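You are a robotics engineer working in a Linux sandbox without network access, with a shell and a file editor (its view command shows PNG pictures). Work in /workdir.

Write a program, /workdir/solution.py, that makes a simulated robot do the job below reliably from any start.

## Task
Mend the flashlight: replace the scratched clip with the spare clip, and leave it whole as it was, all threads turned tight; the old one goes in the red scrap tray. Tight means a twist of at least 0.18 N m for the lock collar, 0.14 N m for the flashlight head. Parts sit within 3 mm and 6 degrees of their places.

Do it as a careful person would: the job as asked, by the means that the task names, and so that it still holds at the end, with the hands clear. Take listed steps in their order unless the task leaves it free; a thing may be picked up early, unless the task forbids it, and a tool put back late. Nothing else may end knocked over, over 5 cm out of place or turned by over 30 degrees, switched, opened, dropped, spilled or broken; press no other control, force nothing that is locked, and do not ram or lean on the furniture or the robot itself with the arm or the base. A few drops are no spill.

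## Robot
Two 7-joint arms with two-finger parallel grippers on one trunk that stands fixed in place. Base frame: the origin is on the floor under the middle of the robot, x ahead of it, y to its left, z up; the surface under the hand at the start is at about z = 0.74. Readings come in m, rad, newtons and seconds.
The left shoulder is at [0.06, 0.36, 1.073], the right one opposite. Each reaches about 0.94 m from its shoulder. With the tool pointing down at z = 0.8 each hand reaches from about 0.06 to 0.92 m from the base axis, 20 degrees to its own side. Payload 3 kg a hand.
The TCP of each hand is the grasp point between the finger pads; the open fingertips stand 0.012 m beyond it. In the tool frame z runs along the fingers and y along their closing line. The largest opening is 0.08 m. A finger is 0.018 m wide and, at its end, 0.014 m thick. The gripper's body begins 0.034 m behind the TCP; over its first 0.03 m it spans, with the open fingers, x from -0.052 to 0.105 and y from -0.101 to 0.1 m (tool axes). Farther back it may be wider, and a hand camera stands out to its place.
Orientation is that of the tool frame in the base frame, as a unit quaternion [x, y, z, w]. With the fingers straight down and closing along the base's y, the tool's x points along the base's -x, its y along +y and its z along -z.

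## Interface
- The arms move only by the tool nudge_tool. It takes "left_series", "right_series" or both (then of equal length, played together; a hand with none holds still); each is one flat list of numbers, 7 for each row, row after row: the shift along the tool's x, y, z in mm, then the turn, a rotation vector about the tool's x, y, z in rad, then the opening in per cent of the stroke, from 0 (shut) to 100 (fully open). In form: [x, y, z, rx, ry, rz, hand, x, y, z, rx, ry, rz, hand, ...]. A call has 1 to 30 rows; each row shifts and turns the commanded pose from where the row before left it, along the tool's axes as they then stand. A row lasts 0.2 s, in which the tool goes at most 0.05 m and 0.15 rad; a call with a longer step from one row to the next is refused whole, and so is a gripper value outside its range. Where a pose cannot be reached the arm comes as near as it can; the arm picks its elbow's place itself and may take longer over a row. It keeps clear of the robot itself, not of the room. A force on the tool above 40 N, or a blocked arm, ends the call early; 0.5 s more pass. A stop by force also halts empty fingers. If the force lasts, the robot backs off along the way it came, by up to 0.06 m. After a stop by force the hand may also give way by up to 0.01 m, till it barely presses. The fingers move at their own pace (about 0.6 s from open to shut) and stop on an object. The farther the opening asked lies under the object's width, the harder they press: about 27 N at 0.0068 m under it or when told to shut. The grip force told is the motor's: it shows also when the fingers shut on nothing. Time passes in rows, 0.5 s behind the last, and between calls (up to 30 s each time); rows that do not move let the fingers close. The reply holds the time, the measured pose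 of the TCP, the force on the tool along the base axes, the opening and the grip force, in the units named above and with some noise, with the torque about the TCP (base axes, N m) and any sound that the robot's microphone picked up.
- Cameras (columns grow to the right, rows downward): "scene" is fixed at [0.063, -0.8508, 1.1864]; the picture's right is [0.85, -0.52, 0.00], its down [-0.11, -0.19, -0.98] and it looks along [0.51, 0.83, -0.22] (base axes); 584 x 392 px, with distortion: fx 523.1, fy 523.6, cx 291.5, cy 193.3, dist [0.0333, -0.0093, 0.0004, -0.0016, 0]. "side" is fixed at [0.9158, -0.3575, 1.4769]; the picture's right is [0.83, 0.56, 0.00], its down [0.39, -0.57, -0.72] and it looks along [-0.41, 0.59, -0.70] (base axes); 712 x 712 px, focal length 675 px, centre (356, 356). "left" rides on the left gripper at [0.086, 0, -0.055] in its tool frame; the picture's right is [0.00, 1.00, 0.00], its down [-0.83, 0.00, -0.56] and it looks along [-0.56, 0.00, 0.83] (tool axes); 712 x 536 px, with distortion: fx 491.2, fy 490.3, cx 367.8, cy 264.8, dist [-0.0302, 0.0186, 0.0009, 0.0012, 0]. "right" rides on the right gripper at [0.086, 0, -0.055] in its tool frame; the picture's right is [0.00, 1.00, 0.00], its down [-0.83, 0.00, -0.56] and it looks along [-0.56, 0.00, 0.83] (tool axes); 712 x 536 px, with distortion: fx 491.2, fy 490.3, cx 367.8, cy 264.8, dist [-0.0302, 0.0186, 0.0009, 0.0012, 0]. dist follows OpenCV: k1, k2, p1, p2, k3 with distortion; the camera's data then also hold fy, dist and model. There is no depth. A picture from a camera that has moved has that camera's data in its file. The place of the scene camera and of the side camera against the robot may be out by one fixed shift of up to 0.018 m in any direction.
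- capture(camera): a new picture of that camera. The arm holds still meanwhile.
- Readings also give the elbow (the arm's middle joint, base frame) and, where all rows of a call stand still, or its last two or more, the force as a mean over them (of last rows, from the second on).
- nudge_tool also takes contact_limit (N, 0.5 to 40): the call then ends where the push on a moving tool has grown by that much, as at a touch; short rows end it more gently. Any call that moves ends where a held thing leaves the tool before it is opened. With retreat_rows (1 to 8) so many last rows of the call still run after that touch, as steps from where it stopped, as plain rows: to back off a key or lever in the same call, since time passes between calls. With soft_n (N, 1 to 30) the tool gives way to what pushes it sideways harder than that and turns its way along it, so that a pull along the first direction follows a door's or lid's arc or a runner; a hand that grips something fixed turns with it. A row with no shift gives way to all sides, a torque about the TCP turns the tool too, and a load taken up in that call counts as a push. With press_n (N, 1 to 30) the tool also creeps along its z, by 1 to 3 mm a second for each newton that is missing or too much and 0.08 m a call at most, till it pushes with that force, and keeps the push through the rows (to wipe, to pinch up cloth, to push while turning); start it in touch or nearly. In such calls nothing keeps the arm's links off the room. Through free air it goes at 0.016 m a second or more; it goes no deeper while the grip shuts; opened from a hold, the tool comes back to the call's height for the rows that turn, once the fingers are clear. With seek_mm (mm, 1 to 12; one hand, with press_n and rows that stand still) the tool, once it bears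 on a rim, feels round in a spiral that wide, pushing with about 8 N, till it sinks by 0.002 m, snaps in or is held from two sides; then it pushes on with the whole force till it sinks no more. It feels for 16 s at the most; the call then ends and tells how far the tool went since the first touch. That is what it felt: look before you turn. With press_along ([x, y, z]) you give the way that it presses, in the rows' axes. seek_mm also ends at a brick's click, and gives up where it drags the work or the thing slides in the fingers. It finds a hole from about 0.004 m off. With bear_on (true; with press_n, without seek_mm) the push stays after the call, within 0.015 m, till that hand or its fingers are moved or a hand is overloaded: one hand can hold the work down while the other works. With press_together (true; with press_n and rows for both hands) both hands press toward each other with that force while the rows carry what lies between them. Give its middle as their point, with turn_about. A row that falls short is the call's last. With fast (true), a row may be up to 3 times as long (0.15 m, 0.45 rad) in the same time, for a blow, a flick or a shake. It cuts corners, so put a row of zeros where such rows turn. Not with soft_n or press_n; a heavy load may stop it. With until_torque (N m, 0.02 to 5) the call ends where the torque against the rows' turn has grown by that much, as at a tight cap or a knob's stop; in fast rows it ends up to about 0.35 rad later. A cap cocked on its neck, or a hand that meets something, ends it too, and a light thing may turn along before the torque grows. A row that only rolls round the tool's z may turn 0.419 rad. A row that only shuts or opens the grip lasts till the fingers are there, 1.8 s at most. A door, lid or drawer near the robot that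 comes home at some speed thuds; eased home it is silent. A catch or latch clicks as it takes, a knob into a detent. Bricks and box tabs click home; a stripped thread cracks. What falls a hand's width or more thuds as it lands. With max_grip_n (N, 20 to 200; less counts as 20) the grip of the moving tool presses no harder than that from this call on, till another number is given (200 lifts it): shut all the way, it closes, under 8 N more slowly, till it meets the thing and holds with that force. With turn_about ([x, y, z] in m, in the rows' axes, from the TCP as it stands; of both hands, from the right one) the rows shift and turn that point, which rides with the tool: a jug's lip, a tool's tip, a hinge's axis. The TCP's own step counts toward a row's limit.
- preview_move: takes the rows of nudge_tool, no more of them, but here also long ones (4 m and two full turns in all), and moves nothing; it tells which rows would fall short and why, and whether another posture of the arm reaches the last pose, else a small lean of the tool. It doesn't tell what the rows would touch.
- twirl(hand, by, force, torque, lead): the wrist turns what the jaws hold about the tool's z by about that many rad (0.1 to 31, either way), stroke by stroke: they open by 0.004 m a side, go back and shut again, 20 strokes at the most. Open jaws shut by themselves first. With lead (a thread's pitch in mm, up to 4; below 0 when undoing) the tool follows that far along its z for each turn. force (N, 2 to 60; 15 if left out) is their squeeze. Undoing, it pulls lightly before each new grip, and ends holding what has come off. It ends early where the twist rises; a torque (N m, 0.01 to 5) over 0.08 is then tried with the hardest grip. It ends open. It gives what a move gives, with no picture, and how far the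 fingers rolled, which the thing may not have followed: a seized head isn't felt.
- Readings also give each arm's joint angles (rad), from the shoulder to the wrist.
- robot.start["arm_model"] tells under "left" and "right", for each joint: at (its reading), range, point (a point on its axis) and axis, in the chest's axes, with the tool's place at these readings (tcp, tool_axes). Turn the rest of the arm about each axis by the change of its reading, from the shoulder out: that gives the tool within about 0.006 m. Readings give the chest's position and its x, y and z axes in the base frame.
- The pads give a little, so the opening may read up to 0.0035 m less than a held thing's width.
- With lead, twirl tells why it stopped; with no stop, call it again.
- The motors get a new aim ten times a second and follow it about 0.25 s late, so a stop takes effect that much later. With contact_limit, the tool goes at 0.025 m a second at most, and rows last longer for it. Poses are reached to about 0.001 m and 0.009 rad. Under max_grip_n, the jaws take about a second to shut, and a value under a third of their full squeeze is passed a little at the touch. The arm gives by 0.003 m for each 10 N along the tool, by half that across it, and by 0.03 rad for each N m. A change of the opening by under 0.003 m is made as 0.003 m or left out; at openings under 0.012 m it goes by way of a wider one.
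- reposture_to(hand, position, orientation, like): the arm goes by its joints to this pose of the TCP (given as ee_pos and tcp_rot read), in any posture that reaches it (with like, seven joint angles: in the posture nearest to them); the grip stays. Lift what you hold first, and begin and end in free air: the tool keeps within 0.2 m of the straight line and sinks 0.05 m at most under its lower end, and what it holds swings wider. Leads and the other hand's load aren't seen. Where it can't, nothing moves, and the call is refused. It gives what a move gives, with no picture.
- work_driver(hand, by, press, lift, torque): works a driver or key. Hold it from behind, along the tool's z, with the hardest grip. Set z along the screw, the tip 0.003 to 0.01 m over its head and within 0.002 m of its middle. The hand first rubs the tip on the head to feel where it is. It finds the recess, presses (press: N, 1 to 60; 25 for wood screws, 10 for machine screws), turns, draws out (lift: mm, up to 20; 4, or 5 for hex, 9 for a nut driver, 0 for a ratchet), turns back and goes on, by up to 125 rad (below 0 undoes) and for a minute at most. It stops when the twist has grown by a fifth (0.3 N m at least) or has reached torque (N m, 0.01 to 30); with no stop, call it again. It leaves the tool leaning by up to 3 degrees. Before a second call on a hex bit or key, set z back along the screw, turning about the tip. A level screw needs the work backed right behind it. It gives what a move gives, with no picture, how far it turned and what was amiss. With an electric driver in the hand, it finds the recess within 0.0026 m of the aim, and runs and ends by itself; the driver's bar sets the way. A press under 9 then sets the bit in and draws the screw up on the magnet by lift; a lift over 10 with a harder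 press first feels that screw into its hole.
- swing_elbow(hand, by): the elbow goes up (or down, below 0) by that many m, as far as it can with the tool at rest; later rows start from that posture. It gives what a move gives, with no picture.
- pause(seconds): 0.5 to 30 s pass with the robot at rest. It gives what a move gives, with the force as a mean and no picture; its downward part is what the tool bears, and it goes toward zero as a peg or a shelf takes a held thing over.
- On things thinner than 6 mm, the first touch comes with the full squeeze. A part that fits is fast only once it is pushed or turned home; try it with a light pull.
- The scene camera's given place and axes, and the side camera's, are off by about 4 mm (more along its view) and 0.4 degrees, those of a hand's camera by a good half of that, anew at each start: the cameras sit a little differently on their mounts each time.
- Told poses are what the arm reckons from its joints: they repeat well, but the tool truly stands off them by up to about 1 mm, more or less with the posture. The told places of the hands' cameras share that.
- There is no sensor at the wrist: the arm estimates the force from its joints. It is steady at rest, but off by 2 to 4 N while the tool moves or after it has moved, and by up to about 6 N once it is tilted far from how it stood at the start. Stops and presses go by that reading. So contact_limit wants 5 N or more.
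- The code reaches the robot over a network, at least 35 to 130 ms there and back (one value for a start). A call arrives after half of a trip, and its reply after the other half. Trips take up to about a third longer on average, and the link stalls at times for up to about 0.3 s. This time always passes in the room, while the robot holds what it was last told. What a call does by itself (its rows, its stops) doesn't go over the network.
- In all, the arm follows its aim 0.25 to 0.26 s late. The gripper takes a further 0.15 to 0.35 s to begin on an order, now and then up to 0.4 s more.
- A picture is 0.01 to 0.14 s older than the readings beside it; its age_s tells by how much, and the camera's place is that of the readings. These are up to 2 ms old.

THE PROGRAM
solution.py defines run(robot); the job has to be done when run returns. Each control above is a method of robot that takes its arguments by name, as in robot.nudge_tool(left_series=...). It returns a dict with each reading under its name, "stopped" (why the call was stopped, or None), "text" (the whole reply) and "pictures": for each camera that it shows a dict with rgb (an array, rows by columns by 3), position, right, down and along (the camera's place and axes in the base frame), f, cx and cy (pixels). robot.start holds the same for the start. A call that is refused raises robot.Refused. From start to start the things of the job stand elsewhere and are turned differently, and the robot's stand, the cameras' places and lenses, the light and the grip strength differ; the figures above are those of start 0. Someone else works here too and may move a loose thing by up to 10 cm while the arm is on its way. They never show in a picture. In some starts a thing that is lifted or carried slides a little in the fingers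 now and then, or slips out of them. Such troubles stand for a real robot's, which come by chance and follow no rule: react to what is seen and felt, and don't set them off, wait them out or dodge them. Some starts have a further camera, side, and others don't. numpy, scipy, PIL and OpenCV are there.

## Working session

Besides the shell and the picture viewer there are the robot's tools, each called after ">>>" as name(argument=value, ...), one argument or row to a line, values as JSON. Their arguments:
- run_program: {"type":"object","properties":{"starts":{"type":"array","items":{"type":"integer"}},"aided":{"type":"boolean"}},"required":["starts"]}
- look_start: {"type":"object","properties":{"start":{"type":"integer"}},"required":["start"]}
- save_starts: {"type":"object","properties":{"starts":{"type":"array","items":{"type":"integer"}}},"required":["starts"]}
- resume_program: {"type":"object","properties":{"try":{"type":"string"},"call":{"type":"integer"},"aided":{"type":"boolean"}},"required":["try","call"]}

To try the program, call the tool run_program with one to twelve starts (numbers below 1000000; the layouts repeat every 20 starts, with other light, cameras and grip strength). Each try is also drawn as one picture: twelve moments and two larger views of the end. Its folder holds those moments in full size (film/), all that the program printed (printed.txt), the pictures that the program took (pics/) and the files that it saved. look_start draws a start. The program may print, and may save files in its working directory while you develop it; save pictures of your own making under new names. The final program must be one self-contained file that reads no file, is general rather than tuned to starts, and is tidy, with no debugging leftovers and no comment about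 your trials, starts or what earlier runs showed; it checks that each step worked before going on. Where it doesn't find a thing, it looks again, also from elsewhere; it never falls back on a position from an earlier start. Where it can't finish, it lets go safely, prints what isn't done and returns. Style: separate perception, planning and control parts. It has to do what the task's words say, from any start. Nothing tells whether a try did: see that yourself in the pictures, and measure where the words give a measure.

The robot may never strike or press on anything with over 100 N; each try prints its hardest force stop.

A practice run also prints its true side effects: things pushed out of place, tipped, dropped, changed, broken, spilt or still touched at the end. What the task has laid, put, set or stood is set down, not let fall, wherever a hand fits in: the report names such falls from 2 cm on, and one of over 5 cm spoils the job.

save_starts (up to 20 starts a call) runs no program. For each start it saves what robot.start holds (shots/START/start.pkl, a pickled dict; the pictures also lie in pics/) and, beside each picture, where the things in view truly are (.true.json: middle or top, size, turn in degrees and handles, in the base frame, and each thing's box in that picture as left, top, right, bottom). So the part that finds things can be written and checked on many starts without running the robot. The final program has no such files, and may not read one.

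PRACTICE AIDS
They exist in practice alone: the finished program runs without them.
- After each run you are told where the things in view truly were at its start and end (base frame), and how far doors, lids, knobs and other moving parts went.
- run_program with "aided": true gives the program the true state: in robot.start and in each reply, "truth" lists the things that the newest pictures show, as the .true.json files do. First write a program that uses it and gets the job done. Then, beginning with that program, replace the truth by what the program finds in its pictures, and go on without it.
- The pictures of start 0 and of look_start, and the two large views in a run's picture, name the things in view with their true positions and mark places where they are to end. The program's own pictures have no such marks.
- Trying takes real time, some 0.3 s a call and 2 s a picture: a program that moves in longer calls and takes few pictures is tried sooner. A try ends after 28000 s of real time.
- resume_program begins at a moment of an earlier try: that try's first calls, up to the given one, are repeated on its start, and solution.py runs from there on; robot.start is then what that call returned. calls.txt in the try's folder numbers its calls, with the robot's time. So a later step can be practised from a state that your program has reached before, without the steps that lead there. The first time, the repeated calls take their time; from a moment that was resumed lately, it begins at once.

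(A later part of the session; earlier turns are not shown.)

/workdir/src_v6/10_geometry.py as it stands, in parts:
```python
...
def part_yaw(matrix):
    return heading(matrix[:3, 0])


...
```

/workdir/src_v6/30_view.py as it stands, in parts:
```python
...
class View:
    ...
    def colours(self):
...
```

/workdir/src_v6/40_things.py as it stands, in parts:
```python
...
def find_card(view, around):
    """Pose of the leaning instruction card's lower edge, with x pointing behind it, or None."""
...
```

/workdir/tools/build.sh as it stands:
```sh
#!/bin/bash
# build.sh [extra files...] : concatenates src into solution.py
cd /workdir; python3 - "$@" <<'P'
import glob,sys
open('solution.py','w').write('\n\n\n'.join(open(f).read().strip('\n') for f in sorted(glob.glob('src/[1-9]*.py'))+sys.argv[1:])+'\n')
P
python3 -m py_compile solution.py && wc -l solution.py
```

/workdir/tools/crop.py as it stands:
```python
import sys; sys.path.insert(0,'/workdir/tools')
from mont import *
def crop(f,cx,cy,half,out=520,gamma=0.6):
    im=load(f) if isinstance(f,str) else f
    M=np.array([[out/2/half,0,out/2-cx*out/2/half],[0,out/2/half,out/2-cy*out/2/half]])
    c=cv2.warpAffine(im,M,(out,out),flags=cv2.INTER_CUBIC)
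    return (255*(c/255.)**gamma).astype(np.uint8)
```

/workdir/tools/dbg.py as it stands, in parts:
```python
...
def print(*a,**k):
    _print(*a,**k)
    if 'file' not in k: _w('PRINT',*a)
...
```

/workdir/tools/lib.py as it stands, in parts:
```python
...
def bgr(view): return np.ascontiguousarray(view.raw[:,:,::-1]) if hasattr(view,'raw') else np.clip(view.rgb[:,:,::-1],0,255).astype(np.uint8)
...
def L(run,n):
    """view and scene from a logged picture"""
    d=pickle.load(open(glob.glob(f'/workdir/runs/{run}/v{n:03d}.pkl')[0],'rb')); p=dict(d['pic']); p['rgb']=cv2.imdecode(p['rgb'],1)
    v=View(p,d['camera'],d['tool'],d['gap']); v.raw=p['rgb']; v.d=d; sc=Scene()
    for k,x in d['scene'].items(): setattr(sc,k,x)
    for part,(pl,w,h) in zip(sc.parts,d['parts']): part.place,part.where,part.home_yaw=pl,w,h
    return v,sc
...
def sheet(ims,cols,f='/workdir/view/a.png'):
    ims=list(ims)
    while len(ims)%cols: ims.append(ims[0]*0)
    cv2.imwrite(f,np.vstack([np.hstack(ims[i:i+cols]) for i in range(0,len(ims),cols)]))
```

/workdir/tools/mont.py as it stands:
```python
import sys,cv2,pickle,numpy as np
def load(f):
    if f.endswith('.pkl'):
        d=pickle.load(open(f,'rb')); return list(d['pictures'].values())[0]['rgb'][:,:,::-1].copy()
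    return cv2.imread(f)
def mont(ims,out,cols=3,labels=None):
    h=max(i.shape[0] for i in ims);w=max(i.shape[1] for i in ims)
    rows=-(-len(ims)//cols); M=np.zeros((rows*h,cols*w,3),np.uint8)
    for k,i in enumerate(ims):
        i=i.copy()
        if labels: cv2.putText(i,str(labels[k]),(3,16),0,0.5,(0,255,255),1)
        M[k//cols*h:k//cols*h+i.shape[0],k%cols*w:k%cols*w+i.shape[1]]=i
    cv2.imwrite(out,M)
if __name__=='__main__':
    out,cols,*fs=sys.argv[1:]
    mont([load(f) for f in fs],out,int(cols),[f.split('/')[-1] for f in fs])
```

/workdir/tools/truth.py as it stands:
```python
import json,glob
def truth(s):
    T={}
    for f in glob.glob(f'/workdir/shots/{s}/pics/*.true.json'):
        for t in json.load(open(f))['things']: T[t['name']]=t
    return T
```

View /workdir/view/a.png

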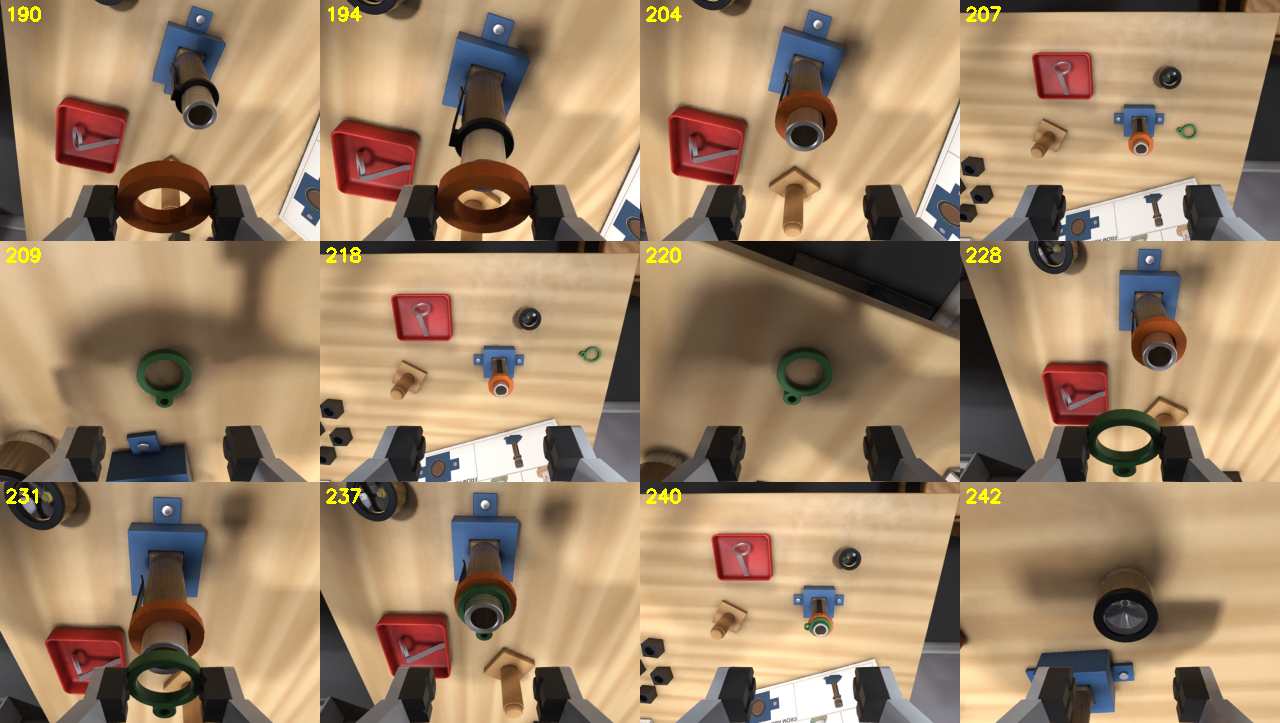

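>>> run_program(
  starts=[135,136,137,138,139,140,141,142,143,144,145,146],
)

```text
start 135: the program ran to its end; ended at 494 s after 302 calls; force stops 0; side effects: none; picture: runs/038_start135/film.png
truly, at the start (base frame, m): flashlight barrel middle [0.755, 0.07, 0.809], turned -90.0 degrees; spare clip middle [0.794, -0.058, 0.79], turned -51.0 degrees; grip ring middle [0.755, 0.07, 0.853], turned -90.0 degrees; lanyard ring middle [0.755, 0.065, 0.86], turned -90.0 degrees; lamp module middle [0.755, 0.07, 0.879], turned -90.0 degrees; lock collar middle [0.755, 0.07, 0.871], turned -90.0 degrees; flashlight head middle [0.755, 0.07, 0.887], turned -90.0 degrees; scratched clip middle [0.753, 0.07, 0.819], turned -90.0 degrees; red scrap tray top [0.686, -0.044, 0.744], turned -92.0 degrees; scrap tray middle [0.686, -0.044, 0.752], turned -92.0 degrees; clip peg middle [0.795, -0.057, 0.781], turned -51.0 degrees
truly, at the end (base frame, m): flashlight barrel middle [0.755, 0.07, 0.809], turned -90.0 degrees; spare clip middle [0.753, 0.07, 0.819], turned -89.0 degrees; grip ring middle [0.755, 0.07, 0.853], turned -89.0 degrees; lanyard ring middle [0.755, 0.065, 0.86], turned -90.0 degrees; lamp module middle [0.755, 0.07, 0.879], turned 35.0 degrees; lock collar middle [0.755, 0.07, 0.871], turned 36.0 degrees; flashlight head middle [0.755, 0.07, 0.887], turned 36.0 degrees; scratched clip middle [0.694, -0.044, 0.746], turned 90.0 degrees; red scrap tray top [0.687, -0.044, 0.744], turned -92.0 degrees; scrap tray middle [0.687, -0.044, 0.752], turned -92.0 degrees; clip peg middle [0.795, -0.057, 0.781], turned -51.0 degrees
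The flashlight is mended.

start 136: the program ran to its end; ended at 519 s after 319 calls; force stops 0; side effects: none; picture: runs/038_start136/film.png
truly, at the start (base frame, m): flashlight barrel middle [0.755, 0.07, 0.809], turned -90.0 degrees; spare clip middle [0.759, -0.143, 0.79], turned -75.0 degrees; grip ring middle [0.755, 0.07, 0.853], turned -90.0 degrees; lanyard ring middle [0.755, 0.065, 0.86], turned -90.0 degrees; lamp module middle [0.755, 0.07, 0.879], turned -90.0 degrees; lock collar middle [0.755, 0.07, 0.871], turned -90.0 degrees; flashlight head middle [0.755, 0.07, 0.887], turned -90.0 degrees; scratched clip middle [0.753, 0.07, 0.819], turned -90.0 degrees; red scrap tray top [0.66, -0.08, 0.744], turned -90.0 degrees; clip peg middle [0.761, -0.143, 0.781], turned -75.0 degrees; scrap tray middle [0.66, -0.08, 0.752], turned -90.0 degrees; plinth middle [0.88, -0.325, 0.754], turned -97.0 degrees; short ruler middle [0.857, -0.485, 0.826], turned -90.0 degrees; plinth middle [0.865, -0.395, 0.754], turned -86.0 degrees
truly, at the end (base frame, m): flashlight barrel middle [0.755, 0.07, 0.809], turned -91.0 degrees; spare clip middle [0.753, 0.069, 0.819], turned -90.0 degrees; grip ring middle [0.755, 0.07, 0.853], turned -91.0 degrees; lanyard ring middle [0.756, 0.064, 0.86], turned -89.0 degrees; lamp module middle [0.755, 0.07, 0.879], turned 26.0 degrees; lock collar middle [0.755, 0.07, 0.871], turned 25.0 degrees; flashlight head middle [0.755, 0.07, 0.887], turned 25.0 degrees; scratched clip middle [0.666, -0.081, 0.746], turned 93.0 degrees; red scrap tray top [0.66, -0.08, 0.744], turned -90.0 degrees; scrap tray middle [0.66, -0.08, 0.752], turned -90.0 degrees; clip peg middle [0.761, -0.143, 0.781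], turned -75.0 degrees; leaflet middle [1.004, 0.044, 0.873], turned -102.0 degrees
Trying again: the fingers did not close on the grip ring.
The flashlight is mended.

start 137: the program ran to its end; ended at 471 s after 271 calls; force stops 0; side effects: none; picture: runs/038_start137/film.png
truly, at the start (base frame, m): flashlight barrel middle [0.705, -0.03, 0.809], turned -90.0 degrees; spare clip middle [0.77, -0.19, 0.79], turned -108.0 degrees; grip ring middle [0.705, -0.03, 0.853], turned -90.0 degrees; lanyard ring middle [0.705, -0.035, 0.86], turned -90.0 degrees; lamp module middle [0.705, -0.03, 0.879], turned -90.0 degrees; lock collar middle [0.705, -0.03, 0.871], turned -90.0 degrees; flashlight head middle [0.705, -0.03, 0.887], turned -90.0 degrees; scratched clip middle [0.703, -0.03, 0.819], turned -90.0 degrees; red scrap tray top [0.791, 0.016, 0.744], turned 105.0 degrees
truly, at the end (base frame, m): flashlight barrel middle [0.705, -0.03, 0.809], turned -91.0 degrees; spare clip middle [0.704, -0.03, 0.819], turned -91.0 degrees; grip ring middle [0.706, -0.029, 0.853], turned -88.0 degrees; lanyard ring middle [0.706, -0.035, 0.86], turned -90.0 degrees; lamp module middle [0.705, -0.03, 0.879], turned -124.0 degrees; lock collar middle [0.705, -0.03, 0.871], turned -123.0 degrees; flashlight head middle [0.705, -0.03, 0.887], turned -123.0 degrees; scratched clip middle [0.799, 0.018, 0.746], turned 105.0 degrees; red scrap tray top [0.792, 0.016, 0.744], turned 105.0 degrees; clip peg middle [0.772, -0.19, 0.781], turned -108.0 degrees; scrap tray middle [0.792, 0.016, 0.752], turned 105.0 degrees
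The flashlight is mended.

start 138: the program ran to its end; ended at 517 s after 309 calls; force stops 0; side effects: none; picture: runs/038_start138/film.png
truly, at the start (base frame, m): flashlight barrel middle [0.755, 0.07, 0.809], turned -90.0 degrees; spare clip middle [0.833, -0.058, 0.79], turned -127.0 degrees; grip ring middle [0.755, 0.07, 0.853], turned -90.0 degrees; lanyard ring middle [0.755, 0.065, 0.86], turned -90.0 degrees; lamp module middle [0.755, 0.07, 0.879], turned -90.0 degrees; lock collar middle [0.755, 0.07, 0.871], turned -90.0 degrees; flashlight head middle [0.755, 0.07, 0.887], turned -90.0 degrees; scratched clip middle [0.753, 0.07, 0.819], turned -90.0 degrees; red scrap tray top [0.66, -0.08, 0.744], turned -90.0 degrees; scrap tray middle [0.66, -0.08, 0.752], turned -90.0 degrees; clip peg middle [0.835, -0.059, 0.781], turned -127.0 degrees
truly, at the end (base frame, m): flashlight barrel middle [0.755, 0.07, 0.809], turned -91.0 degrees; spare clip middle [0.753, 0.071, 0.819], turned -88.0 degrees; grip ring middle [0.755, 0.07, 0.853], turned -97.0 degrees; lanyard ring middle [0.755, 0.066, 0.86], turned -90.0 degrees; lamp module middle [0.755, 0.07, 0.879], turned 46.0 degrees; lock collar middle [0.755, 0.07, 0.871], turned 49.0 degrees; flashlight head middle [0.755, 0.07, 0.887], turned 49.0 degrees; scratched clip middle [0.663, -0.081, 0.746], turned 91.0 degrees; red scrap tray top [0.661, -0.08, 0.744], turned -90.0 degrees; scrap tray middle [0.661, -0.08, 0.752], turned -90.0 degrees; clip peg middle [0.835, -0.059, 0.781], turned -127.0 degrees
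Trying again: no hand can take the scratched clip.
Trying again: nothing bears the spare clip.
The flashlight is mended.

start 139: the program ran to its end; ended at 513 s after 313 calls; force stops 0; side effects: none; picture: runs/038_start139/film.png
truly, at the start (base frame, m): flashlight barrel middle [0.755, 0.02, 0.809], turned -90.0 degrees; spare clip middle [0.736, -0.117, 0.79], turned -123.0 degrees; grip ring middle [0.755, 0.02, 0.853], turned -90.0 degrees; lanyard ring middle [0.755, 0.015, 0.86], turned -90.0 degrees; lamp module middle [0.755, 0.02, 0.879], turned -90.0 degrees; lock collar middle [0.755, 0.02, 0.871], turned -90.0 degrees; flashlight head middle [0.755, 0.02, 0.887], turned -90.0 degrees; scratched clip middle [0.753, 0.02, 0.819], turned -90.0 degrees; red scrap tray top [0.656, 0.045, 0.744], turned -1.0 degrees; scrap tray middle [0.656, 0.045, 0.752], turned -1.0 degrees; clip peg middle [0.737, -0.118, 0.781], turned -123.0 degrees
truly, at the end (base frame, m): flashlight barrel middle [0.755, 0.02, 0.809], turned -91.0 degrees; spare clip middle [0.754, 0.02, 0.819], turned -88.0 degrees; grip ring middle [0.754, 0.02, 0.853], turned -89.0 degrees; lanyard ring middle [0.755, 0.015, 0.86], turned -90.0 degrees; lamp module middle [0.756, 0.02, 0.879], turned 42.0 degrees; lock collar middle [0.755, 0.02, 0.871], turned 40.0 degrees; flashlight head middle [0.755, 0.02, 0.887], turned 40.0 degrees; scratched clip middle [0.673, 0.062, 0.746], turned 119.0 degrees; red scrap tray top [0.658, 0.046, 0.744], turned -1.0 degrees; scrap tray middle [0.658, 0.046, 0.752], turned -1.0 degrees; clip peg middle [0.737, -0.118, 0.781], turned -123.0 degrees
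The flashlight is mended.

start 140: the program ran to its end; ended at 481 s after 281 calls; force stops 0; side effects: none; picture: runs/038_start140/film.png
truly, at the start (base frame, m): flashlight barrel middle [0.705, 0.17, 0.809], turned -90.0 degrees; spare clip middle [0.731, 0.042, 0.79], turned -112.0 degrees; grip ring middle [0.705, 0.17, 0.853], turned -90.0 degrees; lanyard ring middle [0.705, 0.165, 0.86], turned -90.0 degrees; lamp module middle [0.705, 0.17, 0.879], turned -90.0 degrees; lock collar middle [0.705, 0.17, 0.871], turned -90.0 degrees; flashlight head middle [0.705, 0.17, 0.887], turned -90.0 degrees; scratched clip middle [0.703, 0.17, 0.819], turned -90.0 degrees; red scrap tray top [0.61, 0.02, 0.744], turned -90.0 degrees; scrap tray middle [0.61, 0.02, 0.752], turned -90.0 degrees
truly, at the end (base frame, m): flashlight barrel middle [0.705, 0.17, 0.809], turned -90.0 degrees; spare clip middle [0.703, 0.17, 0.819], turned -90.0 degrees; grip ring middle [0.704, 0.17, 0.853], turned -89.0 degrees; lanyard ring middle [0.704, 0.165, 0.86], turned -91.0 degrees; lamp module middle [0.705, 0.17, 0.879], turned 42.0 degrees; lock collar middle [0.705, 0.17, 0.871], turned 43.0 degrees; flashlight head middle [0.705, 0.17, 0.887], turned 43.0 degrees; scratched clip middle [0.617, 0.021, 0.746], turned 90.0 degrees; red scrap tray top [0.61, 0.02, 0.744], turned -90.0 degrees; clip peg middle [0.733, 0.041, 0.781], turned -112.0 degrees; scrap tray middle [0.61, 0.02, 0.752], turned -90.0 degrees; leaflet middle [0.911, 0.063, 0.873], turned -91.0 degrees
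The flashlight is mended.

start 141: the program ran to its end; ended at 539 s after 329 calls; force stops 0; side effects: none; picture: runs/038_start141/film.png
truly, at the start (base frame, m): flashlight barrel middle [0.755, 0.07, 0.809], turned -90.0 degrees; spare clip middle [0.774, -0.141, 0.79], turned -107.0 degrees; grip ring middle [0.755, 0.07, 0.853], turned -90.0 degrees; lanyard ring middle [0.755, 0.065, 0.86], turned -90.0 degrees; lamp module middle [0.755, 0.07, 0.879], turned -90.0 degrees; lock collar middle [0.755, 0.07, 0.871], turned -90.0 degrees; flashlight head middle [0.755, 0.07, 0.887], turned -90.0 degrees; scratched clip middle [0.753, 0.07, 0.819], turned -90.0 degrees; red scrap tray top [0.682, -0.031, 0.744], turned 169.0 degrees; clip peg middle [0.776, -0.141, 0.781], turned -107.0 degrees
truly, at the end (base frame, m): flashlight barrel middle [0.755, 0.07, 0.809], turned -91.0 degrees; spare clip middle [0.754, 0.069, 0.819], turned -88.0 degrees; grip ring middle [0.755, 0.07, 0.853], turned -91.0 degrees; lanyard ring middle [0.755, 0.064, 0.86], turned -90.0 degrees; lamp module middle [0.755, 0.07, 0.879], turned 35.0 degrees; lock collar middle [0.755, 0.07, 0.871], turned 35.0 degrees; flashlight head middle [0.755, 0.07, 0.887], turned 35.0 degrees; scratched clip middle [0.68, -0.022, 0.746], turned 180.0 degrees; red scrap tray top [0.682, -0.03, 0.744], turned 169.0 degrees; scrap tray middle [0.682, -0.03, 0.752], turned 169.0 degrees; clip peg middle [0.776, -0.141, 0.781], turned -107.0 degrees; leaflet middle [0.984, -0.014, 0.873], turned -97.0 degrees
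The flashlight is mended.

start 142: the program ran to its end; ended at 447 s after 268 calls; force stops 0; side effects: none; picture: runs/038_start142/film.png
truly, at the start (base frame, m): flashlight barrel middle [0.755, 0.17, 0.809], turned -90.0 degrees; spare clip middle [0.803, 0.076, 0.79], turned -104.0 degrees; grip ring middle [0.755, 0.17, 0.853], turned -90.0 degrees; lanyard ring middle [0.755, 0.165, 0.86], turned -90.0 degrees; lamp module middle [0.755, 0.17, 0.879], turned -90.0 degrees; lock collar middle [0.755, 0.17, 0.871], turned -90.0 degrees; flashlight head middle [0.755, 0.17, 0.887], turned -90.0 degrees; scratched clip middle [0.753, 0.17, 0.819], turned -90.0 degrees; red scrap tray top [0.66, 0.02, 0.744], turned -90.0 degrees; scrap tray middle [0.66, 0.02, 0.752], turned -90.0 degrees; clip peg middle [0.805, 0.075, 0.781], turned -104.0 degrees
truly, at the end (base frame, m): flashlight barrel middle [0.755, 0.17, 0.809], turned -91.0 degrees; spare clip middle [0.753, 0.17, 0.819], turned -90.0 degrees; grip ring middle [0.755, 0.169, 0.853], turned -91.0 degrees; lanyard ring middle [0.755, 0.165, 0.86], turned -90.0 degrees; lamp module middle [0.755, 0.17, 0.879], turned 18.0 degrees; lock collar middle [0.755, 0.17, 0.871], turned 18.0 degrees; flashlight head middle [0.755, 0.17, 0.887], turned 18.0 degrees; scratched clip middle [0.667, 0.02, 0.746], turned 90.0 degrees; red scrap tray top [0.661, 0.02, 0.744], turned -90.0 degrees; clip peg middle [0.805, 0.075, 0.781], turned -104.0 degrees; scrap tray middle [0.661, 0.02, 0.752], turned -90.0 degrees
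The flashlight is mended.

start 143: the program ran to its end; ended at 499 s after 302 calls; force stops 0; side effects: none; picture: runs/038_start143/film.png
truly, at the start (base frame, m): flashlight barrel middle [0.755, 0.07, 0.809], turned -90.0 degrees; spare clip middle [0.773, -0.165, 0.79], turned -66.0 degrees; grip ring middle [0.755, 0.07, 0.853], turned -90.0 degrees; lanyard ring middle [0.755, 0.065, 0.86], turned -90.0 degrees; lamp module middle [0.755, 0.07, 0.879], turned -90.0 degrees; lock collar middle [0.755, 0.07, 0.871], turned -90.0 degrees; flashlight head middle [0.755, 0.07, 0.887], turned -90.0 degrees; scratched clip middle [0.753, 0.07, 0.819], turned -90.0 degrees; red scrap tray top [0.66, -0.08, 0.744], turned -90.0 degrees; clip peg middle [0.775, -0.165, 0.781], turned -66.0 degrees; scrap tray middle [0.66, -0.08, 0.752], turned -90.0 degrees; short ruler middle [0.857, -0.485, 0.826], turned -90.0 degrees; plinth middle [0.88, -0.325, 0.754], turned -97.0 degrees; plinth middle [0.865, -0.395, 0.754], turned -86.0 degrees
truly, at the end (base frame, m): flashlight barrel middle [0.755, 0.07, 0.809], turned -90.0 degrees; spare clip middle [0.754, 0.069, 0.819], turned -88.0 degrees; grip ring middle [0.755, 0.069, 0.853], turned -89.0 degrees; lanyard ring middle [0.756, 0.065, 0.86], turned -88.0 degrees; lamp module middle [0.755, 0.07, 0.879], turned 28.0 degrees; lock collar middle [0.755, 0.07, 0.871], turned 31.0 degrees; flashlight head middle [0.755, 0.07, 0.887], turned 31.0 degrees; scratched clip middle [0.668, -0.08, 0.746], turned 90.0 degrees; red scrap tray top [0.661, -0.08, 0.744], turned -90.0 degrees; scrap tray middle [0.661, -0.08, 0.752], turned -90.0 degrees; clip peg middle [0.775, -0.165, 0.781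], turned -66.0 degrees; leaflet middle [0.98, -0.057, 0.873], turned -94.0 degrees
The flashlight is mended.

start 144: the program ran to its end; ended at 497 s after 320 calls; force stops 0; side effects: none; picture: runs/038_start144/film.png
truly, at the start (base frame, m): flashlight barrel middle [0.755, -0.03, 0.809], turned -90.0 degrees; spare clip middle [0.819, -0.199, 0.79], turned -83.0 degrees; grip ring middle [0.755, -0.03, 0.853], turned -90.0 degrees; lanyard ring middle [0.755, -0.035, 0.86], turned -90.0 degrees; lamp module middle [0.755, -0.03, 0.879], turned -90.0 degrees; lock collar middle [0.755, -0.03, 0.871], turned -90.0 degrees; flashlight head middle [0.755, -0.03, 0.887], turned -90.0 degrees; scratched clip middle [0.753, -0.03, 0.819], turned -90.0 degrees; red scrap tray top [0.655, -0.017, 0.744], turned -20.0 degrees
truly, at the end (base frame, m): flashlight barrel middle [0.755, -0.03, 0.809], turned -90.0 degrees; spare clip middle [0.754, -0.031, 0.819], turned -89.0 degrees; grip ring middle [0.755, -0.031, 0.853], turned -88.0 degrees; lanyard ring middle [0.755, -0.036, 0.86], turned -88.0 degrees; lamp module middle [0.755, -0.031, 0.879], turned 152.0 degrees; lock collar middle [0.755, -0.03, 0.871], turned 152.0 degrees; flashlight head middle [0.755, -0.03, 0.887], turned 152.0 degrees; scratched clip middle [0.666, -0.039, 0.746], turned 45.0 degrees; red scrap tray top [0.656, -0.018, 0.744], turned -20.0 degrees; scrap tray middle [0.656, -0.018, 0.752], turned -20.0 degrees; clip peg middle [0.82, -0.199, 0.781], turned -83.0 degrees; leaflet middle [1.008, -0.039, 0.873], turned -85.0 degrees
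The flashlight is mended.

start 145: the program ran to its end; ended at 491 s after 295 calls; force stops 0; side effects: none; picture: runs/038_start145/film.png
truly, at the start (base frame, m): flashlight barrel middle [0.755, 0.02, 0.809], turned -90.0 degrees; spare clip middle [0.805, -0.084, 0.79], turned -65.0 degrees; grip ring middle [0.755, 0.02, 0.853], turned -90.0 degrees; lanyard ring middle [0.755, 0.015, 0.86], turned -90.0 degrees; lamp module middle [0.755, 0.02, 0.879], turned -90.0 degrees; lock collar middle [0.755, 0.02, 0.871], turned -90.0 degrees; flashlight head middle [0.755, 0.02, 0.887], turned -90.0 degrees; scratched clip middle [0.753, 0.02, 0.819], turned -90.0 degrees; red scrap tray top [0.677, -0.073, 0.744], turned 78.0 degrees; scrap tray middle [0.677, -0.073, 0.752], turned 78.0 degrees
truly, at the end (base frame, m): flashlight barrel middle [0.755, 0.02, 0.809], turned -91.0 degrees; spare clip middle [0.753, 0.019, 0.819], turned -90.0 degrees; grip ring middle [0.755, 0.019, 0.853], turned -89.0 degrees; lanyard ring middle [0.755, 0.015, 0.86], turned -89.0 degrees; lamp module middle [0.756, 0.02, 0.879], turned 26.0 degrees; lock collar middle [0.755, 0.02, 0.871], turned 25.0 degrees; flashlight head middle [0.755, 0.02, 0.887], turned 25.0 degrees; scratched clip middle [0.684, -0.075, 0.746], turned 76.0 degrees; red scrap tray top [0.677, -0.073, 0.744], turned 78.0 degrees; scrap tray middle [0.677, -0.073, 0.752], turned 78.0 degrees; clip peg middle [0.807, -0.083, 0.781], turned -65.0 degrees
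The flashlight is mended.

start 146: the program ran to its end; ended at 477 s after 282 calls; force stops 0; side effects: none; picture: runs/038_start146/film.png
truly, at the start (base frame, m): flashlight barrel middle [0.605, 0.02, 0.809], turned -90.0 degrees; spare clip middle [0.548, -0.113, 0.79], turned -67.0 degrees; grip ring middle [0.605, 0.02, 0.853], turned -90.0 degrees; lanyard ring middle [0.605, 0.015, 0.86], turned -90.0 degrees; lamp module middle [0.605, 0.02, 0.879], turned -90.0 degrees; lock collar middle [0.605, 0.02, 0.871], turned -90.0 degrees; flashlight head middle [0.605, 0.02, 0.887], turned -90.0 degrees; scratched clip middle [0.603, 0.02, 0.819], turned -90.0 degrees; red scrap tray top [0.691, -0.005, 0.744], turned 100.0 degrees; clip peg middle [0.55, -0.112, 0.781], turned -67.0 degrees; plinth middle [0.73, -0.375, 0.754], turned -97.0 degrees; short ruler middle [0.707, -0.535, 0.826], turned -90.0 degrees; plinth middle [0.715, -0.445, 0.754], turned -86.0 degrees; leaflet middle [0.862, -0.027, 0.873], turned -89.0 degrees; plinth middle [0.815, -0.375, 0.754], turned -88.0 degrees; scrap tray middle [0.691, -0.005, 0.752], turned 100.0 degrees
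truly, at the end (base frame, m): flashlight barrel middle [0.605, 0.02, 0.809], turned -91.0 degrees; spare clip middle [0.604, 0.02, 0.819], turned -92.0 degrees; grip ring middle [0.605, 0.019, 0.853], turned -90.0 degrees; lanyard ring middle [0.605, 0.014, 0.86], turned -92.0 degrees; lamp module middle [0.605, 0.02, 0.879], turned 37.0 degrees; lock collar middle [0.605, 0.02, 0.871], turned 36.0 degrees; flashlight head middle [0.605, 0.02, 0.887], turned 36.0 degrees; scratched clip middle [0.683, -0.01, 0.746], turned -59.0 degrees; red scrap tray top [0.69, -0.006, 0.744], turned 99.0 degrees; clip peg middle [0.55, -0.112, 0.781], turned -67.0 degrees; scrap tray middle [0.69, -0.006, 0.752], turned 99.0 degrees; short ruler middle [0.707, -0.535, 0.826], turned -90.0 degrees; leaflet middle [0.862, -0.027, 0.873], turned -89.0 degrees
The flashlight is mended.
```

```bash
cd /workdir/tools && python - <<'EOF'
from lib import *
import os
fs=sorted(glob.glob('/workdir/runs/038_start138/pics/*_left.png')+glob.glob('/workdir/runs/038_start138/pics/*_right.png')); print(len(fs),[os.path.basename(f)[:5] for f in fs])
ims=[]
for f in fs[21:51]:
    im=cv2.resize(cv2.imread(f),None,fx=0.42,fy=0.42,interpolation=cv2.INTER_AREA); cv2.putText(im,os.path.basename(f)[:5],(5,20),0,0.6,(0,255,255),2); ims.append(im)
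sheet(ims,6)
EOF
```

```text
62 ['000_l', '000_r', '004_l', '006_l', '009_l', '011_l', '014_l', '017_l', '020_l', '059_l', '061_l', '065_l', '073_l', '075_l', '081_l', '084_l', '087_l', '095_l', '097_l', '103_l', '105_l', '109_l', '116_l', '119_l', '122_l', '127_l', '130_l', '135_l', '142_l', '144_l', '149_r', '151_r', '153_r', '156_r', '159_r', '167_r', '170_r', '176_r', '178_r', '181_r', '191_r', '193_r', '198_l', '206_l', '209_l', '215_l', '218_l', '220_l', '228_l', '231_l', '237_l', '239_l', '242_l', '249_l', '252_l', '259_l', '261_l', '344_l', '346_l', '348_l', '350_l', '353_l']
```

View /workdir/view/a.png

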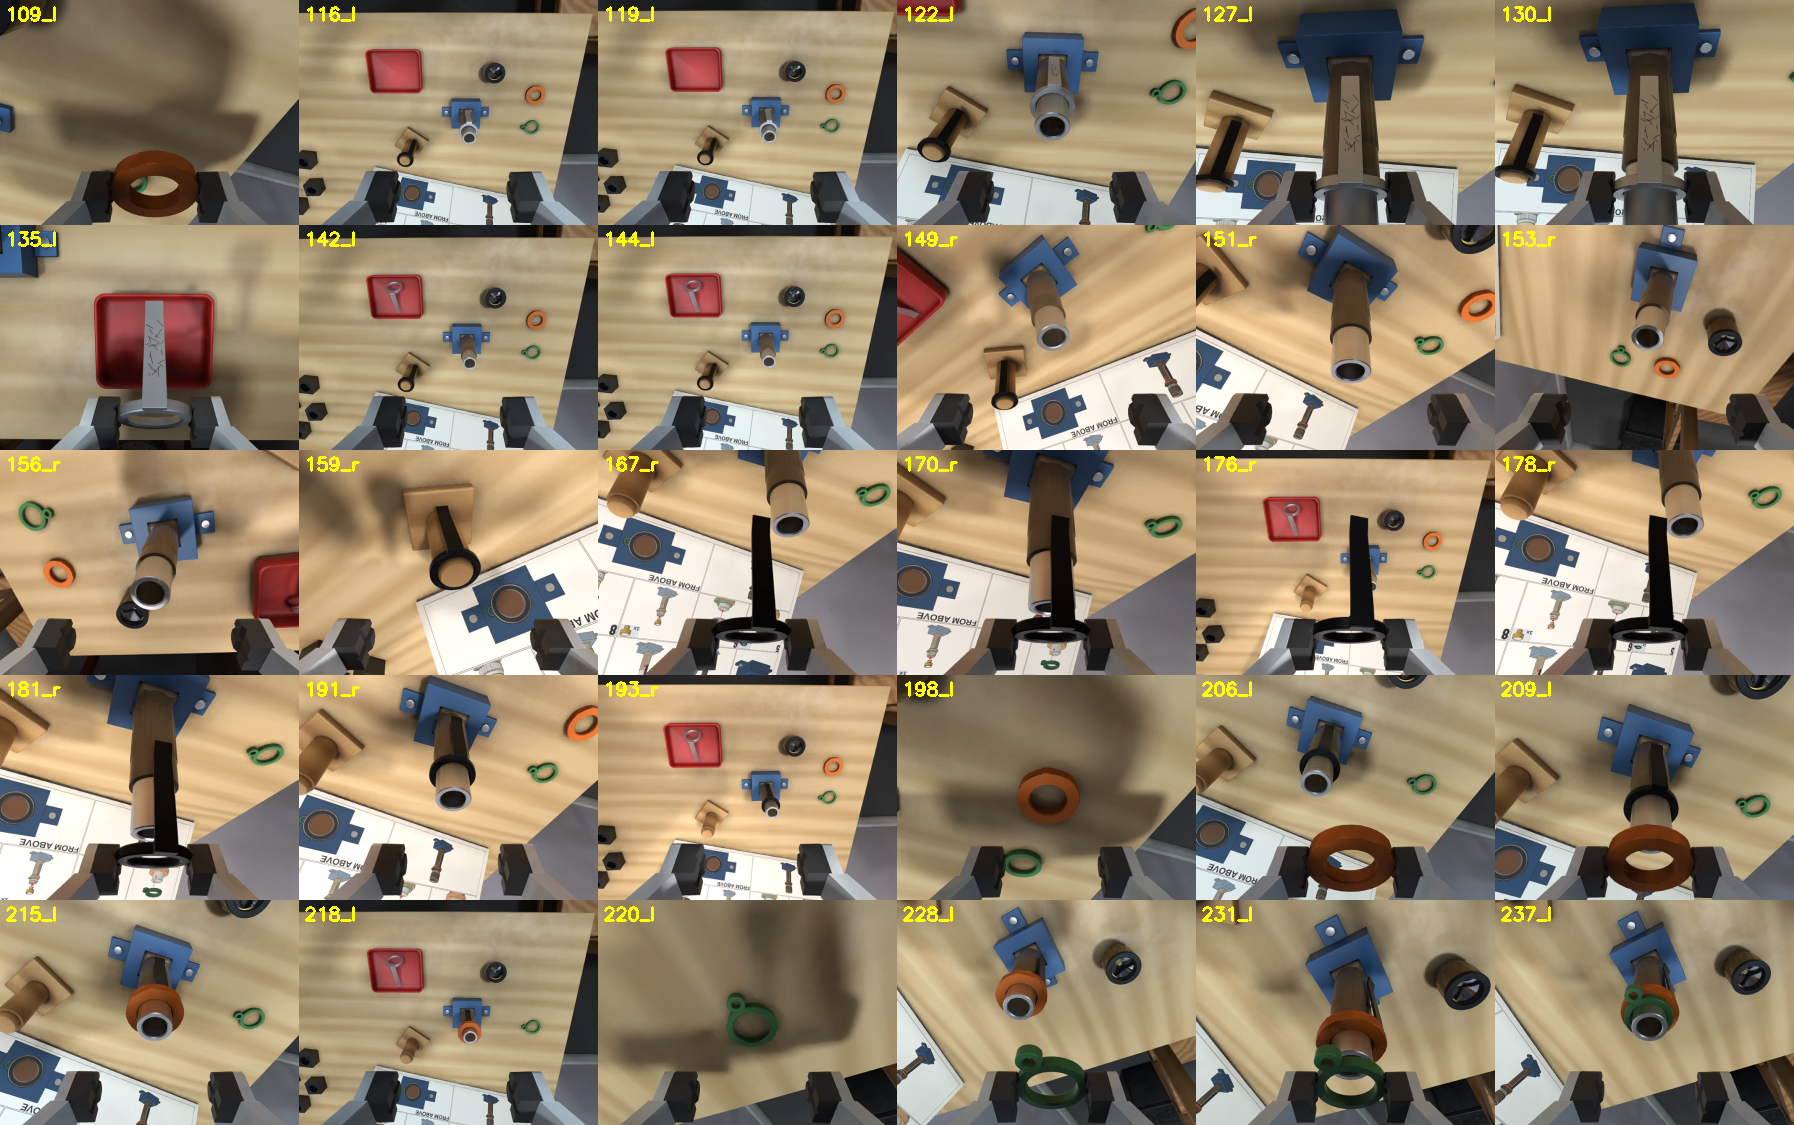

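```bash
cd /workdir && tools/build.sh tools/dbg.py
```

```text
2052 solution.py
```

>>> run_program(
  starts=[138],
  aided=true,
)

```text
start 138: the program ran to its end; ended at 529 s after 327 calls; force stops 0; side effects: none; picture: runs/039_start138/film.png
truly, at the start (base frame, m): flashlight barrel middle [0.755, 0.07, 0.809], turned -90.0 degrees; spare clip middle [0.833, -0.058, 0.79], turned -127.0 degrees; grip ring middle [0.755, 0.07, 0.853], turned -90.0 degrees; lanyard ring middle [0.755, 0.065, 0.86], turned -90.0 degrees; lamp module middle [0.755, 0.07, 0.879], turned -90.0 degrees; lock collar middle [0.755, 0.07, 0.871], turned -90.0 degrees; flashlight head middle [0.755, 0.07, 0.887], turned -90.0 degrees; scratched clip middle [0.753, 0.07, 0.819], turned -90.0 degrees; red scrap tray top [0.66, -0.08, 0.744], turned -90.0 degrees; scrap tray middle [0.66, -0.08, 0.752], turned -90.0 degrees; clip peg middle [0.835, -0.059, 0.781], turned -127.0 degrees
truly, at the end (base frame, m): flashlight barrel middle [0.755, 0.07, 0.809], turned -91.0 degrees; spare clip middle [0.753, 0.07, 0.819], turned -88.0 degrees; grip ring middle [0.755, 0.07, 0.853], turned -90.0 degrees; lanyard ring middle [0.754, 0.064, 0.86], turned -89.0 degrees; lamp module middle [0.756, 0.07, 0.879], turned 26.0 degrees; lock collar middle [0.755, 0.07, 0.871], turned 26.0 degrees; flashlight head middle [0.755, 0.07, 0.887], turned 26.0 degrees; scratched clip middle [0.667, -0.08, 0.746], turned 90.0 degrees; red scrap tray top [0.661, -0.08, 0.744], turned -90.0 degrees; scrap tray middle [0.661, -0.08, 0.752], turned -90.0 degrees; clip peg middle [0.835, -0.059, 0.781], turned -127.0 degrees
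Trying again: no hand can take the lanyard ring.
Trying again: no hand can take the scratched clip.
Trying again: no hand can take the spare clip.
The flashlight is mended.
```

```bash
cd /workdir && tools/build.sh && grep -n "PRINT\|plan_pick" runs/039_start138/log.txt | cut -c1-200; grep -n "spare clip\|thread_on" runs/039_start138/log.txt | grep -v "find_part\|look v" | cut -c1-210 | head -30
```

```text
1996 solution.py
74:      plan_pick None
75:PRINT Trying again: no hand can take the lanyard ring.
83:      plan_pick ('lanyard ring', 'left', '[0.0 0.0 12.7] y62.0 l0.0', 'world', '[754.9 68.6 869.7] y62.4 l0.0')
112:      plan_pick ('grip ring', 'left', '[0.0 0.0 12.3] y15.0 l0.0', 'world', '[754.7 68.2 861.3] y16.1 l0.0')
142:      plan_pick None
143:PRINT Trying again: no hand can take the scratched clip.
153:      plan_pick ('scratched clip', 'left', '[-1.4 -0.0 7.1] y0.0 l20.0', 'world', '[753.0 68.3 852.1] y1.1 l20.0')
194:      plan_pick None
195:PRINT Trying again: no hand can take the spare clip.
205:      plan_pick ('spare clip', 'right', '[-1.6 -0.4 9.0] y15.0 l25.0', 'world', '[831.6 -60.3 825.0] y-23.0 l25.0')
251:      plan_pick ('grip ring', 'left', '[0.0 0.0 12.3] y15.0 l0.0', 'world', '[713.1 225.9 752.3] y19.7 l0.0')
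287:      plan_pick ('lanyard ring', 'left', '[0.0 0.0 12.7] y62.0 l0.0', 'world', '[792.7 199.6 752.7] y40.1 l0.0')
318:      plan_pick ('top', 'left', '[0.0 0.0 33.0] y15.0 l0.0', 'world', '[659.1 122.7 773.0] y-4.8 l0.0')
468:PRINT The flashlight is mended.
195:PRINT Trying again: no hand can take the spare clip.
205:      plan_pick ('spare clip', 'right', '[-1.6 -0.4 9.0] y15.0 l25.0', 'world', '[831.6 -60.3 825.0] y-23.0 l25.0')
230:      fit_grasp spare clip sup 0.75 change mm [-0.3  0.2  0.6] deg [ 0.3 -1.2  0.2] -> [763.4 45.7 938.1] y2.8 t1.3
233:#142 t268 r thread_on<put_on_flashlight<put [752.8 69.4 910.8] y17.9 l23.9 gap32.8 G32 Fz 2.0 Tz -0.14  
234:#143 t269 r lower<thread_on<put_on_flashlight<put [752.5 69.6 890.1] y17.9 l23.9 gap32.8 G32 Fz 1.9 Tz -0.01  
236:      fit_grasp spare clip sup 0.84 change mm [-0.4  0.   0.5] deg [0.1 0.5 0.2] -> [755.4 70.8 880.4] y2.4 t0.4
237:#145 t271 r line_up<thread_on<put_on_flashlight<put [752.8 68.9 884.3] y18.4 l24.4 gap32.8 G32 Fz 2.0 Tz -0.03  
238:#146 t274 r lower<set_down<thread_on<put_on_flashlight<put [753.4 69.3 854.0] y18.5 l24.6 gap32.8 G33 Fz 1.5 Tz -0.11 STOP the force on the tool changed by as much as was asked; the c 
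244:      measure_seated ('spare clip', '[755.6 70.0 845.0] y2.3 t0.0')
268:#164 t308 l thread_on<put_on_flashlight<put [754.0 68.1 914.7] y17.9 l1.2 gap40.3 G32 Fz 1.7 Tz -0.01  
269:#165 t309 l lower<thread_on<put_on_flashlight<put [754.4 68.0 893.6] y17.9 l1.2 gap40.3 G32 Fz 0.4 Tz -0.08  
272:#167 t310 l line_up<thread_on<put_on_flashlight<put [752.9 68.5 888.0] y17.9 l1.2 gap40.3 G32 Fz -0.9 Tz -0.02  
273:#168 t312 l line_up<thread_on<put_on_flashlight<put [753.8 67.9 891.1] y17.9 l0.8 gap40.3 G32 Fz 0.9 Tz 0.06  
274:#169 t313 l line_up<thread_on<put_on_flashlight<put [753.1 68.6 887.7] y17.9 l1.0 gap40.3 G32 Fz 0.3 Tz 0.13  
275:#170 t316 l lower<set_down<thread_on<put_on_flashlight<put [753.4 68.2 862.0] y17.9 l1.0 gap40.3 G32 Fz 1.0 Tz -0.03 STOP the force on the tool changed by as much as was asked; the c 
302:#186 t343 l thread_on<put_on_flashlight<put [754.7 68.7 914.2] y64.5 l1.1 gap33.1 G31 Fz -0.1 Tz -0.02  
303:#187 t344 l lower<thread_on<put_on_flashlight<put [754.9 68.6 893.2] y64.5 l1.1 gap33.1 G32 Fz -0.2 Tz -0.03  
306:#189 t346 l line_up<thread_on<put_on_flashlight<put [754.3 67.6 888.0] y64.5 l1.1 gap33.1 G32 Fz 0.6 Tz 0.07  
307:#190 t348 l lower<set_down<thread_on<put_on_flashlight<put [754.0 67.5 869.5] y64.5 l1.1 gap33.1 G32 Fz 0.3 Tz -0.06 STOP the force on the tool changed by as much as was asked; the c 
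333:#206 t375 l thread_on<put_on_flashlight<put [755.7 68.6 935.9] y14.9 l0.6 gap40.3 G31 Fz -1.6 Tz 0.0  
334:#207 t377 l lower<thread_on<put_on_flashlight<put [755.2 69.1 914.2] y14.9 l0.6 gap40.3 G32 Fz -0.9 Tz -0.11  
337:#209 t378 l line_up<thread_on<put_on_flashlight<put [754.7 68.0 909.8] y14.9 l0.6 gap40.3 G32 Fz 0.2 Tz -0.07  
338:#210 t380 l line_up<thread_on<put_on_flashlight<put [754.5 69.2 911.8] y15.4 l0.4 gap40.3 G32 Fz -1.0 Tz 0.1  
339:#211 t382 l lower<set_down<thread_on<put_on_flashlight<put [755.0 68.9 899.1] y15.4 l0.4 gap40.3 G32 Fz 1.4 Tz -0.05 STOP the force on the tool changed by as much as was asked; the c 
```

```bash
cd /workdir/tools && cat > t70.py <<'EOF'
from lib import *
name='039_start138'; ims=[]
ns=[int(l.split()[1][1:]) for l in open(f'/workdir/runs/{name}/log.txt') if ' look v' in l and 'overviews' in l]
for n in ns:
    v,sc=L(name,n); c=find_card(v,sc.fixture[:3,3])
    print(n,None if c is None else ((c[:2,3]*1000).round(),round(np.degrees(part_yaw(c)))), [t['centre'] for k,t in v.d['truth'].items() if k=='leaflet'])
    if len(ims)<6 and n in ns[1:4]:
        im=bgr(v); m=im.copy(); m[v.paper>0.5]//=2; m[(v.colours['white']>0.5)]=(255,0,255)
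        ims+=[im,m]
sheet([cv2.resize(i,None,fx=0.7,fy=0.7) for i in ims[0::2]+ims[1::2]],3)
EOF
python t70.py
```

```text
6 (array([954.,  15.]), -15) []
11 (array([720., 103.]), -45) []
12 (array([954.,  15.]), -15) []
17 (array([941.,  59.]), -3) []
22 (array([722., 101.]), -45) []
23 (array([955.,  15.]), -15) []
28 (array([941.,  59.]), -3) []
29 (array([722., 101.]), -45) []
30 (array([954.,  15.]), -15) []
39 (array([946.,  60.]), -3) []
44 (array([941.,  61.]), -3) []
49 (array([941.,  61.]), -3) []
59 (array([937.,  67.]), -1) []
```

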